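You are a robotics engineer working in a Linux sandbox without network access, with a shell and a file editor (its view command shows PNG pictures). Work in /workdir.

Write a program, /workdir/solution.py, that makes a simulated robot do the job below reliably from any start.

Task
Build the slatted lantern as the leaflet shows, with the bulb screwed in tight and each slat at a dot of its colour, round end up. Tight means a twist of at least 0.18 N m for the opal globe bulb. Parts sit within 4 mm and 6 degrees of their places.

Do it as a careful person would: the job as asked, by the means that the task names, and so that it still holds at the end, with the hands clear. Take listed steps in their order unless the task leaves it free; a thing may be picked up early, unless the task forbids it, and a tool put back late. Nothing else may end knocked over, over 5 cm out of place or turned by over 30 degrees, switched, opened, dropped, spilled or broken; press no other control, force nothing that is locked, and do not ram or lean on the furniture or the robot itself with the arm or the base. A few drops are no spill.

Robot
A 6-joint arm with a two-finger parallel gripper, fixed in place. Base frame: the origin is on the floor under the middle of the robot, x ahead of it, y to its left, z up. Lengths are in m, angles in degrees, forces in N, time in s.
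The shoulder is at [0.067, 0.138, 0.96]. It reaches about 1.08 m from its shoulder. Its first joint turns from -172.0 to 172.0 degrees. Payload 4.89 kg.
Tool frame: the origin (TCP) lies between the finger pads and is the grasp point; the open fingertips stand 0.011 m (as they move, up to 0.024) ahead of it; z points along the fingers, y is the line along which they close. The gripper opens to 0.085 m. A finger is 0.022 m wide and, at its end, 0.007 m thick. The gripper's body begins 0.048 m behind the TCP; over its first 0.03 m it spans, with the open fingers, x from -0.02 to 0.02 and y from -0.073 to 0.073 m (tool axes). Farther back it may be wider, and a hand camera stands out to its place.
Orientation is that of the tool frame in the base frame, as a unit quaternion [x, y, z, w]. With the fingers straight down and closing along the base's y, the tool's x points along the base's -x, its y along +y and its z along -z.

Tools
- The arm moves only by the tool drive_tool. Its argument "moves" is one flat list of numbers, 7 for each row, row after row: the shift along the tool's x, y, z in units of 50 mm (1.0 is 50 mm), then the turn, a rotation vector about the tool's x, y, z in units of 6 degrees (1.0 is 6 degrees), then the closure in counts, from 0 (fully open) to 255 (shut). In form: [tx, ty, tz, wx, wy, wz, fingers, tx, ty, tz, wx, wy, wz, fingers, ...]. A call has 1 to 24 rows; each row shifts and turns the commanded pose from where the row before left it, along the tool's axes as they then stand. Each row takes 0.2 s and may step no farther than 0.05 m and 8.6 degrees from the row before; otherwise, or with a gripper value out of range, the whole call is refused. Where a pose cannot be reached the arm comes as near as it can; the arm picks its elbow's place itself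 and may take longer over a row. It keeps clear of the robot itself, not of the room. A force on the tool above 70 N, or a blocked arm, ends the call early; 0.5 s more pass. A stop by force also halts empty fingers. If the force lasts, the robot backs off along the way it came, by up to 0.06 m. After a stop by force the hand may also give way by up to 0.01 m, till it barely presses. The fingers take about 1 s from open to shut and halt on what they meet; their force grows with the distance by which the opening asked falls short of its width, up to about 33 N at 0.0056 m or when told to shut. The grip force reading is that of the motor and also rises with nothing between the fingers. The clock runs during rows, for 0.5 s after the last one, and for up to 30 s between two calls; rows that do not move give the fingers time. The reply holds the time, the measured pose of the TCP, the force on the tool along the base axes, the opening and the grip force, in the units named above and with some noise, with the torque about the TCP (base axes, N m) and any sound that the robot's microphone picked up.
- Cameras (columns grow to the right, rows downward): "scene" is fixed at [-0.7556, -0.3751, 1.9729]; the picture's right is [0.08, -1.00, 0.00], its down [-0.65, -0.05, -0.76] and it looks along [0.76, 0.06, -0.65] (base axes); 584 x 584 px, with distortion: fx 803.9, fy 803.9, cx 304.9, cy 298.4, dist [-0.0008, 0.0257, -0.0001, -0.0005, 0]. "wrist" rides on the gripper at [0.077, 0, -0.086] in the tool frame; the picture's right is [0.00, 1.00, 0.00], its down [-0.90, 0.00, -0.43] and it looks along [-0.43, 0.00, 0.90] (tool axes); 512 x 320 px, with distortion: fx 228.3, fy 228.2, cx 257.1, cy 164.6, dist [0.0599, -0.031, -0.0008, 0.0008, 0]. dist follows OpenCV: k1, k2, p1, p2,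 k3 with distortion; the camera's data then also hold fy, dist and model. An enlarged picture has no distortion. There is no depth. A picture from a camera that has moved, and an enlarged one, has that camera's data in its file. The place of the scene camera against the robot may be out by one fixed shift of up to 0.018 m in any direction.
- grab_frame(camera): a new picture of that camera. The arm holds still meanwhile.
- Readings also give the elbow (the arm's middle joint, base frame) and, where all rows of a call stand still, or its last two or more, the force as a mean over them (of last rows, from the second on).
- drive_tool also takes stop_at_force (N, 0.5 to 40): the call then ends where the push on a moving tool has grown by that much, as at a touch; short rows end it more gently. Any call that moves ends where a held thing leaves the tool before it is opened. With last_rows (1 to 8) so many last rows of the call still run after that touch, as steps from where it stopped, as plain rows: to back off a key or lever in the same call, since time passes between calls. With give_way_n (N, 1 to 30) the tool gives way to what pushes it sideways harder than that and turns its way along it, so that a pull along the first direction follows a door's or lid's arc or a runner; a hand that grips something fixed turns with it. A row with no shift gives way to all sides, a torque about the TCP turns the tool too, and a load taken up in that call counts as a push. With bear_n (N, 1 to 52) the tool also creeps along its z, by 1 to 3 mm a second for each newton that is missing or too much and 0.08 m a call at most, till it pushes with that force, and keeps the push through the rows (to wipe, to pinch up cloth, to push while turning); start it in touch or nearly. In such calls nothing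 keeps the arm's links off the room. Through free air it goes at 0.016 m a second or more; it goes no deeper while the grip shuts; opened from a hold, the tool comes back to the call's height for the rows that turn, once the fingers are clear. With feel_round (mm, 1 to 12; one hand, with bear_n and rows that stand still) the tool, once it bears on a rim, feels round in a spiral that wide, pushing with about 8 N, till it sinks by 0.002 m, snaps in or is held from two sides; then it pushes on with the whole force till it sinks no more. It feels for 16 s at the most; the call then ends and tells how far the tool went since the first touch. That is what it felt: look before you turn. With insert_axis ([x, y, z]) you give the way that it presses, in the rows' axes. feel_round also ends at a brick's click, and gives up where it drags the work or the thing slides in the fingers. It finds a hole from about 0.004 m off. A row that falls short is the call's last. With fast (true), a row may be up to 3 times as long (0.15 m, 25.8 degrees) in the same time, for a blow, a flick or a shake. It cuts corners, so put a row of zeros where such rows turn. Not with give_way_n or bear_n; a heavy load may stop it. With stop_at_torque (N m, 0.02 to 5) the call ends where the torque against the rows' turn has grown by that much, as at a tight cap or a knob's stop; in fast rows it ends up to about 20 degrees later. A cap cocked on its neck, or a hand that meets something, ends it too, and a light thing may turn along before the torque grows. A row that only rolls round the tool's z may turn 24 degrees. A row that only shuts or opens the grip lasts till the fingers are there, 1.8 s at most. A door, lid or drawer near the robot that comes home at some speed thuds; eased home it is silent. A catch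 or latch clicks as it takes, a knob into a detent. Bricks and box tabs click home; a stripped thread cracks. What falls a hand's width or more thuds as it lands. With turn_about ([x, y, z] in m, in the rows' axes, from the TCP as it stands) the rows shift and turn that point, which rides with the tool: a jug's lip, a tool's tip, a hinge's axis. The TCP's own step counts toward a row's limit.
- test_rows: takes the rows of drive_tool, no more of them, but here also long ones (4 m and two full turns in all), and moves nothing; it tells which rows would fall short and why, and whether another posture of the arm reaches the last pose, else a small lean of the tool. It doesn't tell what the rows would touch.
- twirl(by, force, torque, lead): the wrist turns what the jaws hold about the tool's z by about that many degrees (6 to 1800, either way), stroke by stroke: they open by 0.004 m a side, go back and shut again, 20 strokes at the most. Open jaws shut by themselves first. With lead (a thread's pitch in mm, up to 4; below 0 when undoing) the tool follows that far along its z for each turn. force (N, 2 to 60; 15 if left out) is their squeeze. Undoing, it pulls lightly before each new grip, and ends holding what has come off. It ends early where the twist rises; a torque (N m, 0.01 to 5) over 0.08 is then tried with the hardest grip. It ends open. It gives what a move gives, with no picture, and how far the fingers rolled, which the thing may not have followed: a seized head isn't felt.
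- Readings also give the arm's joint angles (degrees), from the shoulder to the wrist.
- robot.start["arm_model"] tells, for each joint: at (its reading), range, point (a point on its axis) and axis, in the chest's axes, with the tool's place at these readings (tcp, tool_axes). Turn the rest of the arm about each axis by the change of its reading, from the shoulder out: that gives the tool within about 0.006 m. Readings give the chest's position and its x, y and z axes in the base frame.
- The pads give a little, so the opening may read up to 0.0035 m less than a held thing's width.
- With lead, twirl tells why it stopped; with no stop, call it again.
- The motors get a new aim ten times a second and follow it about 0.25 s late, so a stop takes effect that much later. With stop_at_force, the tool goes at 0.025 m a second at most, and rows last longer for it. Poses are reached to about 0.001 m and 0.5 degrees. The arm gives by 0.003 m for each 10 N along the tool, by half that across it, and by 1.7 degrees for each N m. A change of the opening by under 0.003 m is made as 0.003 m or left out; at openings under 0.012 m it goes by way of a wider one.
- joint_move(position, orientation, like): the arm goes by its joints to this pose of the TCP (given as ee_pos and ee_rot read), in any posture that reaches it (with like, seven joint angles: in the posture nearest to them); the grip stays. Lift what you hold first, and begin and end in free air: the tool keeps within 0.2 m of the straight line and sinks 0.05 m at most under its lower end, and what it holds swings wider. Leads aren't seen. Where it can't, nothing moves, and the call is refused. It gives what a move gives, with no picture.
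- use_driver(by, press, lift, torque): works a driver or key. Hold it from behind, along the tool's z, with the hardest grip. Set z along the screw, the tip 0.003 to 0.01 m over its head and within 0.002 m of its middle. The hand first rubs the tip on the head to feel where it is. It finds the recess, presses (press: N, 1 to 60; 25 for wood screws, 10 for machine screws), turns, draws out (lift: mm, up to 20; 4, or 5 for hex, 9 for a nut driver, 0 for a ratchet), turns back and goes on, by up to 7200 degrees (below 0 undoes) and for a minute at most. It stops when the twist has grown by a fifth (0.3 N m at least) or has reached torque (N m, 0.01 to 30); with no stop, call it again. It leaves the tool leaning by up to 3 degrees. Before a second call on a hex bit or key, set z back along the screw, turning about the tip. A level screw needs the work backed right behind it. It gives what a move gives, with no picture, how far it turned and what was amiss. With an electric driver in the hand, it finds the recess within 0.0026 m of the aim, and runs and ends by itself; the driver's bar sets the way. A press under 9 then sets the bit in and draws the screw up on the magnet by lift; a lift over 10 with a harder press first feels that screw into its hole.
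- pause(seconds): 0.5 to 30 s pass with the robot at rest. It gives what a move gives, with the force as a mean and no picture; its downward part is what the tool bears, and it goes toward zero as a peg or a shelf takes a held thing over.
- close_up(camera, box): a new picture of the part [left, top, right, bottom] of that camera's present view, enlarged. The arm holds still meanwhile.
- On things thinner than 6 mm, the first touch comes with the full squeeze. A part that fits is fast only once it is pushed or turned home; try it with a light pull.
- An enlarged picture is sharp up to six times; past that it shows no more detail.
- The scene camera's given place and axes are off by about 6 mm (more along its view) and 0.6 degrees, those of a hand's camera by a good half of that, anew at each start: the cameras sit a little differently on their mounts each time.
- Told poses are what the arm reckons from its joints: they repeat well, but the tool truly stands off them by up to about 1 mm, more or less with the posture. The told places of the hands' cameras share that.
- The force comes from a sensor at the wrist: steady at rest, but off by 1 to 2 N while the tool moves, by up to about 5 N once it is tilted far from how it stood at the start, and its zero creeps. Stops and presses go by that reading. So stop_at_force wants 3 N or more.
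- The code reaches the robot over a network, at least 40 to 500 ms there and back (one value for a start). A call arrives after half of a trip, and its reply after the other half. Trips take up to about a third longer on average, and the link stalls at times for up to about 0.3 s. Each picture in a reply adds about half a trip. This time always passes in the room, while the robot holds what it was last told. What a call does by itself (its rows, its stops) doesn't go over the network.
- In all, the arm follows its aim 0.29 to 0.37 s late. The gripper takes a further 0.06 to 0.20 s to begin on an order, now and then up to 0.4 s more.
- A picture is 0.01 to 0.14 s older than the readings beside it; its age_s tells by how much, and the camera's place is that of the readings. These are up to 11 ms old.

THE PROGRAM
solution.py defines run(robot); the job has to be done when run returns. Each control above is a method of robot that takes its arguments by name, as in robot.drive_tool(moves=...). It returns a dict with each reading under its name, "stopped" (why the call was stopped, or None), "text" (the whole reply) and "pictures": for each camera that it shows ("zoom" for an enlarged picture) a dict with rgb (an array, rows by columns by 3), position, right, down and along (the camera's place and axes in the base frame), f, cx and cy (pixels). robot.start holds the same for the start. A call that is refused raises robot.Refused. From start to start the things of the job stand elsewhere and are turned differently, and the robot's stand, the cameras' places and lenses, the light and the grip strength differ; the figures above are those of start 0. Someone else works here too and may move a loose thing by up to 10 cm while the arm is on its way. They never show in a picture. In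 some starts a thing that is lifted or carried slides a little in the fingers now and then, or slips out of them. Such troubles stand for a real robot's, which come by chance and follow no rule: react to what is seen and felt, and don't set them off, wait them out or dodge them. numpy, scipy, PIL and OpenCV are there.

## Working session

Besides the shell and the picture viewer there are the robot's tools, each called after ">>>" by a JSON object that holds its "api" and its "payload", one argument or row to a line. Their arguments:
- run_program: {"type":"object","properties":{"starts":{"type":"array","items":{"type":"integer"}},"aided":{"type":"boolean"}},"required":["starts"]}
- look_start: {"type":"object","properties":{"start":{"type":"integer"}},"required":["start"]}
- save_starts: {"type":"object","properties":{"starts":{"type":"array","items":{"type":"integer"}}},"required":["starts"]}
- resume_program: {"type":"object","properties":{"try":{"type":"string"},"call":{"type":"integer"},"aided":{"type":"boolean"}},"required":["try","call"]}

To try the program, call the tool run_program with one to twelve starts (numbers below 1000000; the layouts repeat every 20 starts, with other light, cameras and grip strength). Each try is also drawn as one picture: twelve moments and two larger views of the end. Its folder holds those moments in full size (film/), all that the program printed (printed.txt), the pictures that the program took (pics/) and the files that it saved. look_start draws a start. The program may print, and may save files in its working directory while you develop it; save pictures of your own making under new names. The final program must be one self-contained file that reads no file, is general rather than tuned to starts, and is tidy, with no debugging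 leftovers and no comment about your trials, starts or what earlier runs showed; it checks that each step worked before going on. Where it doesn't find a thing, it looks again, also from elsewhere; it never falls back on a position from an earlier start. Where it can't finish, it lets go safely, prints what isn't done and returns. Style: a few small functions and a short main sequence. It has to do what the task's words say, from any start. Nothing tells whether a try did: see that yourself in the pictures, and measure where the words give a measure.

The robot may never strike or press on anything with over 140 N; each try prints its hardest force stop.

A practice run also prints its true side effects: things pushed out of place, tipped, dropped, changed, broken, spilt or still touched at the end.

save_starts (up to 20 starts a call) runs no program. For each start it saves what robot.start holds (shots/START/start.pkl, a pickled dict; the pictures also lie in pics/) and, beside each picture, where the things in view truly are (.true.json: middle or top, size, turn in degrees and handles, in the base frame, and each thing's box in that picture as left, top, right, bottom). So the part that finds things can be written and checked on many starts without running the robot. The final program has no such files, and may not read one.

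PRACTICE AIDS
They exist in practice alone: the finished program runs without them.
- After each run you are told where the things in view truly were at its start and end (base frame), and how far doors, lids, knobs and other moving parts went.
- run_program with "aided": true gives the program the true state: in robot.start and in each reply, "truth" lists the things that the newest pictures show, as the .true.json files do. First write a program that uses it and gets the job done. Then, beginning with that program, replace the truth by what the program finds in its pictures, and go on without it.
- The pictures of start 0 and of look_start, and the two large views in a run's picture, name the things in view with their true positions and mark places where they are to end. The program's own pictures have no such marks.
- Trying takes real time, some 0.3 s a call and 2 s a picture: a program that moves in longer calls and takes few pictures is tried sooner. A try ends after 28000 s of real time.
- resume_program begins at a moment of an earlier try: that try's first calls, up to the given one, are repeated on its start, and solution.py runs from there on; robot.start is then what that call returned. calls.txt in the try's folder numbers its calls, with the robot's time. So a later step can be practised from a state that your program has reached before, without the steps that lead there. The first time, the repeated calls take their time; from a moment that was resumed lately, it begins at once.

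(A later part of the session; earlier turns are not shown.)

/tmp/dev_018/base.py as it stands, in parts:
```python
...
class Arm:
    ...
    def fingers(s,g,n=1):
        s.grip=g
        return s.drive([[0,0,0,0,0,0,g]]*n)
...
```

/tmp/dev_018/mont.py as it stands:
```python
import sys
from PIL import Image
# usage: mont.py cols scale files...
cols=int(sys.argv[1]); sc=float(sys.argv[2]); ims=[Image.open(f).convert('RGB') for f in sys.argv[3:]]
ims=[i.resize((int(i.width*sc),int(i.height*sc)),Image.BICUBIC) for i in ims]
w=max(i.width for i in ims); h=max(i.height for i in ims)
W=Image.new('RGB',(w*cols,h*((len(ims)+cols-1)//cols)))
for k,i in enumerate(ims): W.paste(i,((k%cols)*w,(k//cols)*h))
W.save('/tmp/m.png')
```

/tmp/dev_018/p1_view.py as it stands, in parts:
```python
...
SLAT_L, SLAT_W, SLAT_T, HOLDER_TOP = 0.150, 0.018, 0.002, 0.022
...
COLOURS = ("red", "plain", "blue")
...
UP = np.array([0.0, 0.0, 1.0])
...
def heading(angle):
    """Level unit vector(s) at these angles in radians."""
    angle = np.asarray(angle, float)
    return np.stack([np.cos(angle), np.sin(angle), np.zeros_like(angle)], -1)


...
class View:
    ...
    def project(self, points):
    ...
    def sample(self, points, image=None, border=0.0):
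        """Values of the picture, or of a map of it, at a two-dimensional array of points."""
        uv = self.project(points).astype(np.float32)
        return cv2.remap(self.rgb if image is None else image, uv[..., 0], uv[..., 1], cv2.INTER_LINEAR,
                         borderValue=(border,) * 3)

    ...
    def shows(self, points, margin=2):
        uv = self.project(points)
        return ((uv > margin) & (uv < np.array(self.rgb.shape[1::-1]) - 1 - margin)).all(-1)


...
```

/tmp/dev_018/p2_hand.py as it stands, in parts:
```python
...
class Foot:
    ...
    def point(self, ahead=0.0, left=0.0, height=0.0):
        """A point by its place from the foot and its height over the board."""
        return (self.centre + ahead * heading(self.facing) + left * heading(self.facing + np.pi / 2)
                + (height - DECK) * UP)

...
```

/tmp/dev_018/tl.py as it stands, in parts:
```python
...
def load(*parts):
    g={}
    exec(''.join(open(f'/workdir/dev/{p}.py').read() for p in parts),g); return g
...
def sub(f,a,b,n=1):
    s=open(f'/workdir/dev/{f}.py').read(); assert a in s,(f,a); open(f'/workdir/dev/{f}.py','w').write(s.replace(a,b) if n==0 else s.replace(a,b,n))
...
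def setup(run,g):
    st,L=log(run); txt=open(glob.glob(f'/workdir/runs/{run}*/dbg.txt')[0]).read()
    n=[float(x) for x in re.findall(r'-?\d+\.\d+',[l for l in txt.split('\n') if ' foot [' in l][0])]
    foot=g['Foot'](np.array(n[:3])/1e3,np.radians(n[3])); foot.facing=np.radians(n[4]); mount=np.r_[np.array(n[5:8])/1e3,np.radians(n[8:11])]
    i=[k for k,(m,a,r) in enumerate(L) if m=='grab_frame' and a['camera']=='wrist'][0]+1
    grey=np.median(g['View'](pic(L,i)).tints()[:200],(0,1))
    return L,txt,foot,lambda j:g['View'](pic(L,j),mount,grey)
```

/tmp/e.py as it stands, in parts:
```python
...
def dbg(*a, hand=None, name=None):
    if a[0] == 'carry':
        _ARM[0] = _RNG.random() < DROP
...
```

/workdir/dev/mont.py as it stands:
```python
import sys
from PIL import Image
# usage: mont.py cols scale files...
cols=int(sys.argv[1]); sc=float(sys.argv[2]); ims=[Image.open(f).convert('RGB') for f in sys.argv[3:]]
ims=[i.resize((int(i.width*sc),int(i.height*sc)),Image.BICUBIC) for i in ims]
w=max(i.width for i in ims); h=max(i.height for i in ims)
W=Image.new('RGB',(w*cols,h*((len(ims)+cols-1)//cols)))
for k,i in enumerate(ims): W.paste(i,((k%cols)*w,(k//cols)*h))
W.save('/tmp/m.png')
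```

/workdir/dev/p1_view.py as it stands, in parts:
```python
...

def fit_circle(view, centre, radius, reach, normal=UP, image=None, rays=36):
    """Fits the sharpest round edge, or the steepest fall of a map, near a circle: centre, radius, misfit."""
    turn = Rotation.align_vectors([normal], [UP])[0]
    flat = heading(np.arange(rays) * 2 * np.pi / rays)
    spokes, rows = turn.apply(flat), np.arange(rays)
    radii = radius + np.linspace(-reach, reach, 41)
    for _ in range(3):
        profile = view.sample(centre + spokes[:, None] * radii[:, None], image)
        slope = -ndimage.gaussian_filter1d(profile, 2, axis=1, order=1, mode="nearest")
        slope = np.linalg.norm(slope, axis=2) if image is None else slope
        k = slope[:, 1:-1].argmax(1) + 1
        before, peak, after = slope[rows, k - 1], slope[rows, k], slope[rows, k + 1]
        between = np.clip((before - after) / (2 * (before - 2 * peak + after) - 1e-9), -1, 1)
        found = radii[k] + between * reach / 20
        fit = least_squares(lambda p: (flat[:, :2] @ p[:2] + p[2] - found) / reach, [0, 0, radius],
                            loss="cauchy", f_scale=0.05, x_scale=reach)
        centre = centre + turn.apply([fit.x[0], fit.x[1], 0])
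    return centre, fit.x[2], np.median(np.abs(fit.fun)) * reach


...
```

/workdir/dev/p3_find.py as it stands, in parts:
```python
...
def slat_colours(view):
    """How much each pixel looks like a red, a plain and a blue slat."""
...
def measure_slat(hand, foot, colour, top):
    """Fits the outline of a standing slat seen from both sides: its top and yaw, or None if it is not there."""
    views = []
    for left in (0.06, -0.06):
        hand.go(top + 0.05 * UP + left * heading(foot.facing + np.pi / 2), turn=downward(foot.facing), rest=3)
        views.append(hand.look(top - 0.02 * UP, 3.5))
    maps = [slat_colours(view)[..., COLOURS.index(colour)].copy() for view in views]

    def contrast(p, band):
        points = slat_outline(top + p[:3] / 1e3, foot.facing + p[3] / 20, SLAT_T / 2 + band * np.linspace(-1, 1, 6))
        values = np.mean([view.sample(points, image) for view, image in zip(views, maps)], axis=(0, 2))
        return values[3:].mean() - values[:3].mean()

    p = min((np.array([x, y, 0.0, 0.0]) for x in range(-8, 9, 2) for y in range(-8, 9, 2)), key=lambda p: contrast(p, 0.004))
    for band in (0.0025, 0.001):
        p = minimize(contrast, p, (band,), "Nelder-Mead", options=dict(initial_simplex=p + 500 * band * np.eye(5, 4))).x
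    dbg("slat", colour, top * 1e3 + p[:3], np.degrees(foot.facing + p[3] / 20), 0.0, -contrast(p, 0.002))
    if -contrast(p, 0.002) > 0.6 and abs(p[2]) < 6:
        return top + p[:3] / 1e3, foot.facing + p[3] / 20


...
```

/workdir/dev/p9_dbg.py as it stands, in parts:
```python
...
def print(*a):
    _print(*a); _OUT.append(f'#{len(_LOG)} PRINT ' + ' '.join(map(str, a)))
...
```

View /tmp/m.png

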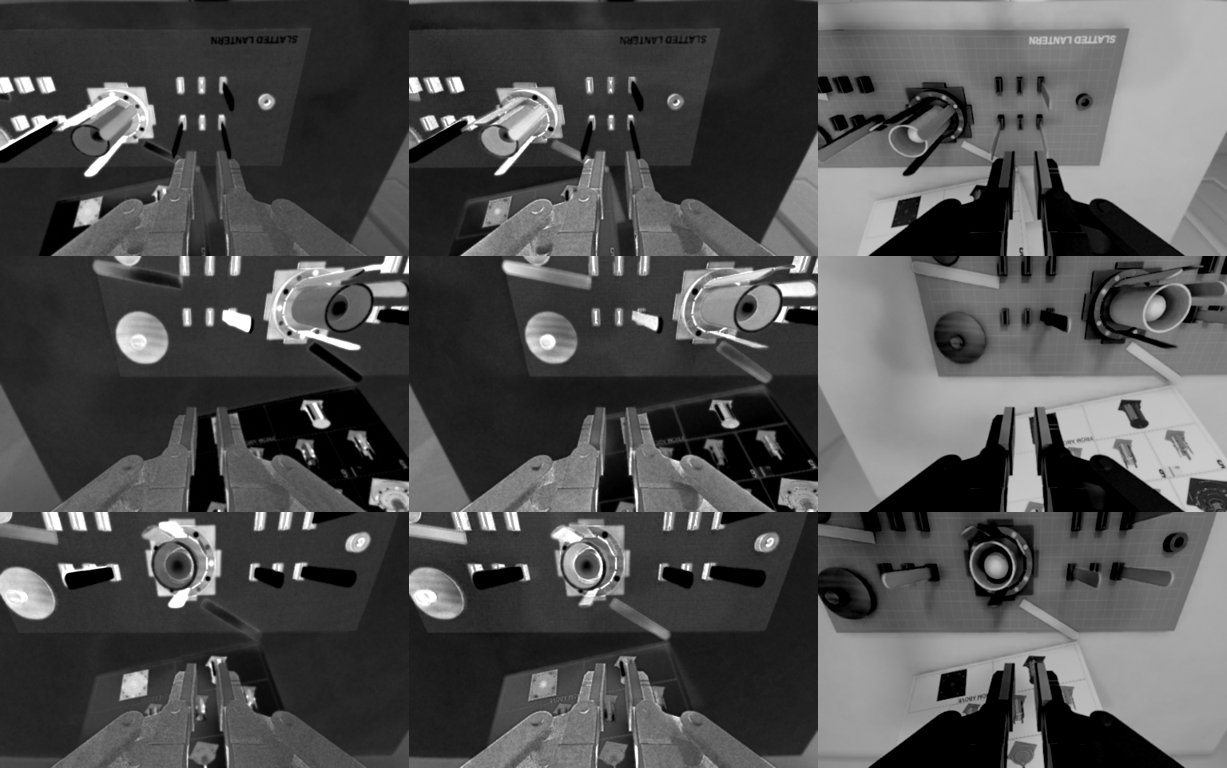

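```bash
cd /workdir; cat > dev/p3b_fallen.py <<'E'


# ---------------------------------------------------------------- finding a fallen slat
# A slat's pose is its middle and a turn whose x runs across it, y out of its face and z to its round end.

def slat_rim(grow):
    """Points round a slat's outline in its own axes, for each outward shift in grow."""
    radius, half = SLAT_W / 2 + grow[:, None], SLAT_L / 2 + grow[:, None]
    arc, side, end = np.linspace(0, np.pi, 13), np.linspace(-1, 0.85, 20), np.linspace(-1, 1, 9)
    x = radius * np.r_[np.ones(20), -np.ones(20), np.cos(arc), end]
    z = half * np.r_[side, side, np.ones(13), -np.ones(9)] - radius * np.r_[np.zeros(40), 1 - np.sin(arc), np.zeros(9)]
    return np.stack([x, np.zeros_like(x), z], -1)


def fallen_map(view, colour, known):
    """How much each pixel looks like a slat of this colour, leaving out the known bodies. Plain wood may glare."""
    def opened(image, angle):
        return cv2.morphologyEx(image, cv2.MORPH_OPEN, np.ones((int(view.focal[0] * angle) | 1,) * 2))

    image = slat_colours(view)[..., COLOURS.index(colour)].copy()
    if colour == "plain":
        glare = opened(np.clip((view.rgb[..., :2] - np.float32([225, 200])).min(-1) / 20, 0, 1), 0.012)
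        image = np.maximum(image, glare - opened(glare, 0.1))
    for corners in known:
        cv2.fillConvexPoly(image, cv2.convexHull(view.project(corners).astype(np.int32)), 0.0)
    return image


def spot_fallen(views, maps, foot):
    """Rough poses of streaks of a slat's length that the maps agree on."""
    step, corner = 0.005, np.array([-0.25, -0.45, -0.015])
    axes = np.array([heading(foot.facing), heading(foot.facing + np.pi / 2), UP])
    cells = np.moveaxis(np.mgrid[:100, :180, :34], 0, -1)
    points = (foot.point() + (corner + cells * step) @ axes).reshape(100, -1, 3)
    seen = [view.shows(points) & view.unhidden(points) for view in views]
    total = sum(shown * view.sample(points, image) for view, image, shown in zip(views, maps, seen))
    volume = (total / np.maximum(sum(seen), 3)).reshape(cells.shape[:3])
    likely = cells[volume > 0.45]
    ends = likely[np.random.default_rng(0).integers(len(likely), size=(2, 20000))] if len(likely) else np.zeros((2, 0, 3))
    span = np.linalg.norm(ends[1] - ends[0], axis=1) * step
    ends = ends[:, (span > 0.05) & (span < SLAT_L)]
    middles, ways = ends.mean(0), (ends[1] - ends[0]) / np.linalg.norm(ends[1] - ends[0], axis=1, keepdims=True)
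    lines = middles[:, None] + ways[:, None] * np.linspace(-0.5, 0.5, 25)[:, None] * SLAT_L / step
    scores = ndimage.map_coordinates(volume, np.moveaxis(lines, -1, 0), order=1).mean(1)
    for _ in range(4):
        if scores.max(initial=0) < 0.3:
            return
        best = scores.argmax()
        dbg("streak", scores[best])
        yield foot.point() + (corner + middles[best] * step) @ axes, Rotation.align_vectors([ways[best] @ axes, UP], [UP, [0, 1, 0]], [1e3, 1])[0]
        scores[np.linalg.norm(lines[:, 12] - middles[best], axis=1) < 0.04 / step] = 0


def fit_fallen(views, maps, middle, turn, bands):
    """Fits a slat's outline to the maps, either end first: how well it fits, its middle and its turn."""
    def posed(p):
        return middle + turn.apply(p[:3] / 1e3), turn * Rotation.from_rotvec(p[3:] / [70, 70, 10])

    def contrast(p, band):
        place, rotation = posed(p)
        points = place + slat_rim(SLAT_T / 4 + band * np.linspace(-1, 1, 6)) @ rotation.as_matrix().T
        values = np.array([view.sample(points, image) for view, image in zip(views, maps)])
        return ((values[:, 3:] - values[:, :3]).mean(1) * seen).sum() / max(seen.sum(), 150) + 0.1 * rotation.apply([1, 0, 0])[2] ** 2

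    for band in bands:
        seen = np.array([view.unhidden(middle + turn.apply(slat_rim(np.zeros(1))[0])) for view in views])
        fits = []
        for turn in (turn, turn * Rotation.from_euler("y", np.pi)):
            fit = minimize(contrast, np.zeros(6), (band,), "Nelder-Mead",
                           options=dict(initial_simplex=1000 * band * np.eye(7, 6), xatol=0.05, fatol=0.001))
            fits.append((-fit.fun, *posed(fit.x)))
        dbg("fit", band * 1e3, fits[0][0], fits[1][0])
        score, middle, turn = max(fits, key=lambda fit: fit[0])
    return score, middle, turn
E
/tmp/py - <<'E'
from tl import *
sub('p1_view','''

def fit_circle(''','''
    def unhidden(self, points):
        """Which points lie in the hand camera's picture and clear of the fingers."""
        local = (points - self.place) @ self.axes
        return self.shows(points) & (local[..., 1] < 0.18 * local[..., 2])


def fit_circle(''')
sub('p3b_fallen','view.shows(points) & view.unhidden(points)','view.unhidden(points)')
E
cat > /tmp/a.py <<'E'
from tl import *
g=load('p1_view','p2_hand','p3_find','p3b_fallen'); g['dbg']=lambda *a,**k:None
globals().update({k:g[k] for k in ('heading','UP','slat_rim','COLOURS')})
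ims=[]
for run in ('020_start0','020_start2','020_start3','020_start5','020_start15'):
    L,txt,foot,view=setup(run,g); lines=txt.split('\n'); filled=np.zeros(12); cols={}
    for l in lines:
        if 'SLOT' in l: cols[int(l.split()[2])]=l.split()[3]
    for l in lines:
        if 'SLOT' in l: colour=l.split()[3]
        if ' standing ' in l: filled=np.array([float(x) for x in re.findall(r'\d\.\d+',l)])>0.6
        if 'LOST' in l: test='TEST' in l
        if 'survey1' in l and test:
            i=int(l.split()[0][1:]); js=[j for j in range(i+1,i+27) if L[j-1][0]=='grab_frame'][:12]
            views=[view(j) for j in js]; t0=time.time()
            T={tuple(np.round(t['centre'],2)):t for j in js for t in L[j-1][2].get('truth',[]) if t['name']==colour+' slat'}
            st=[t for t in T.values() if t['tilt']<3]; fallen=[t for t in T.values() if t['tilt']>=3]
            box=lambda c,yaw: np.array([np.array(c)+a*0.011*heading(yaw)+b*0.003*heading(yaw+np.pi/2)+h*UP for a in(-1,1) for b in(-1,1) for h in(-.075,.077)])
            known=[box(t['centre'],np.radians(t['yaw'])) for t in st]
            if colour=='plain': known.append(np.concatenate([g['ring_points'](foot.point(height=h),0,0.031) for h in(0.028,0.128)]))
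            maps=[g['fallen_map'](v,colour,known) for v in views]
            res=[g['fit_fallen'](views,maps,m,t,(0.008,0.004)) for m,t in g['spot_fallen'](views,maps,foot)]
            print(run,i,colour,'true',[(np.array(t['centre'])*1e3,t['tilt'],t['yaw']) for t in fallen],f'{time.time()-t0:.1f}s')
            for s,m,t in res:
                a=t.apply(UP); print('    ',round(s,2),(m*1e3).round(1),'tilt',np.degrees(np.arccos(a[2])).round(1),'roll',np.degrees(np.arcsin(t.apply([1,0,0])[2])).round(1))
E
/tmp/py /tmp/a.py
```

```text
020_start0 131 red true [(array([ 234., -120.,   35.]), 116, -101.0), (array([ 234., -121.,   34.]), 116, -101.0), (array([ 235., -123.,   34.]), 116, -99.0)] 2.3s
020_start0 194 red true [(array([ 586., -301.,  825.]), 29, -82.0), (array([ 236., -130.,   31.]), 114, -93.0)] 7.3s
     0.37 [ 587.3 -301.4  824.7] tilt 28.2 roll 4.4
     0.37 [ 587.2 -301.3  824.9] tilt 28.2 roll 4.5
     0.37 [ 588.6 -301.3  822.2] tilt 151.8 roll -4.1
     0.13 [ 560.  -348.4  804.7] tilt 49.1 roll -10.8
020_start0 233 plain true [(array([ 616., -177.,  847.]), 19, -47.0)] 8.9s
     0.62 [ 616.1 -178.4  846.5] tilt 19.2 roll 17.5
     0.47 [ 149.4 -393.6  708.3] tilt 99.3 roll 3.8
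     0.39 [ 130.2 -423.3  751.9] tilt 125.6 roll 2.6
     0.45 [ 210.2 -348.2  770.7] tilt 83.1 roll 9.5
020_start0 324 plain true [(array([ 624., -232.,  760.]), 90, -138.0)] 8.3s
     0.43 [ 142.4 -407.9  738.9] tilt 97.6 roll -0.8
     0.4 [ 175.2 -389.7  796.4] tilt 90.6 roll 13.8
     0.53 [ 623.3 -233.3  760.1] tilt 90.2 roll 0.5
     0.46 [ 199.5 -355.9  758.6] tilt 82.7 roll 7.0
020_start0 363 blue true [(array([ 702., -223.,  761.]), 91, -59.0)] 6.6s
     0.66 [ 703.3 -223.   764.9] tilt 94.0 roll -7.1
     0.66 [ 703.3 -223.   765.2] tilt 94.2 roll -6.4
     0.66 [ 703.4 -223.   765. ] tilt 94.2 roll -5.0
     0.66 [ 703.3 -222.9  765.3] tilt 94.4 roll -5.6
020_start2 131 red true [(array([245.,  46.,   1.]), 90, -61.0)] 2.9s
020_start2 318 blue true [(array([ 599., -212.,  760.]), 90, 54.0)] 8.6s
     0.72 [ 598.5 -210.5  761.3] tilt 90.5 roll -0.5
     0.73 [ 598.5 -210.4  761.2] tilt 90.5 roll -0.3
     0.54 [ 618.9 -225.5  761.3] tilt 89.5 roll 0.2
     0.21 [ 591.9 -186.4  822.4] tilt 161.4 roll -10.4
020_start3 105 red true [(array([721., -97., 846.]), 27, -41.0)] 7.2s
     0.61 [719.3 -99.3 845. ] tilt 151.3 roll 5.7
     0.61 [719.3 -99.2 844.9] tilt 151.4 roll 5.8
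     0.66 [719.6 -98.3 846.5] tilt 28.4 roll -6.0
     0.33 [ 691.  -125.5  837.8] tilt 18.1 roll 11.0
020_start3 144 red true [(array([380., -55.,   1.]), 90, 63.0), (array([734., -51., 773.]), 98, -24.0)] 6.7s
     0.68 [731.5 -54.7 773.8] tilt 82.2 roll 9.6
     0.7 [732.  -53.6 774.1] tilt 97.5 roll -7.8
     0.7 [732.  -53.6 773.9] tilt 97.5 roll -8.5
     0.68 [731.5 -54.7 773.8] tilt 82.2 roll 9.3
020_start3 386 blue true [(array([ 844., -106.,  847.]), 23, -46.0)] 6.3s
     0.81 [ 843.3 -106.3  848.3] tilt 157.4 roll 1.7
     0.81 [ 843.7 -106.1  849.1] tilt 22.5 roll -2.0
     0.81 [ 843.3 -106.3  848.3] tilt 157.3 roll 1.7
     0.81 [ 843.8 -106.1  849. ] tilt 22.4 roll -1.9
020_start5 105 red true [(array([377.,  81.,   1.]), 90, -125.0)] 2.3s
020_start5 168 red true [(array([377.,  81.,   1.]), 90, -125.0), (array([ 538., -547.,  833.]), 7, -48.0)] 5.9s
     0.45 [ 536.2 -548.3  835. ] tilt 6.9 roll -0.5
     0.45 [ 536.3 -548.3  835.2] tilt 6.9 roll -0.5
     0.45 [ 536.2 -548.3  834.8] tilt 6.9 roll -0.7
020_start5 285 plain true [(array([ 378., -615.,  760.]), 90, -54.0)] 8.3s
     0.7 [ 377.6 -615.9  760.3] tilt 89.9 roll 3.1
     0.4 [ 347.6 -621.8  808.6] tilt 137.7 roll -4.9
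     0.67 [ 378.8 -615.3  760. ] tilt 89.7 roll 2.4
     0.22 [ 759.9 -502.2  807.4] tilt 41.4 roll -16.3
020_start5 324 plain true [(array([ 774., -451.,  760.]), 90, -77.0), (array([ 378., -615.,  760.]), 90, -54.0)] 5.8s
     0.77 [ 377.4 -616.   760.1] tilt 89.9 roll 2.8
     0.75 [ 378.9 -614.9  760.7] tilt 89.7 roll -0.2
     0.37 [ 354.5 -622.9  785.9] tilt 131.8 roll 6.8
     0.62 [ 774.3 -452.6  761. ] tilt 90.9 roll 7.3
020_start5 363 blue true [(array([ 806., -339.,  771.]), 99, -69.0)] 7.9s
     0.74 [ 806.  -340.9  772.5] tilt 98.2 roll -6.2
     0.74 [ 805.9 -340.8  772.6] tilt 98.2 roll -6.0
     0.74 [ 805.9 -340.9  772.5] tilt 98.2 roll -6.1
     0.74 [ 806.  -340.8  772.5] tilt 98.3 roll -6.2
020_start15 157 red true [(array([ 603., -411.,  853.]), 16, -41.0)] 8.6s
     0.56 [ 602.  -409.5  853.5] tilt 16.0 roll 1.5
     0.56 [ 602.1 -409.6  853.5] tilt 16.0 roll 1.4
     0.56 [ 602.  -409.5  853.4] tilt 16.0 roll 1.4
020_start15 322 blue true [(array([ 731., -209.,  764.]), 87, 107.0)] 6.9s
     0.74 [ 729.2 -207.9  765.6] tilt 87.8 roll 3.3
     0.78 [ 729.  -207.9  765.6] tilt 88.1 roll 2.8
     0.78 [ 729.  -207.9  765.6] tilt 88.1 roll 2.6
     0.78 [ 729.  -207.9  765.7] tilt 88.0 roll 3.0
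```

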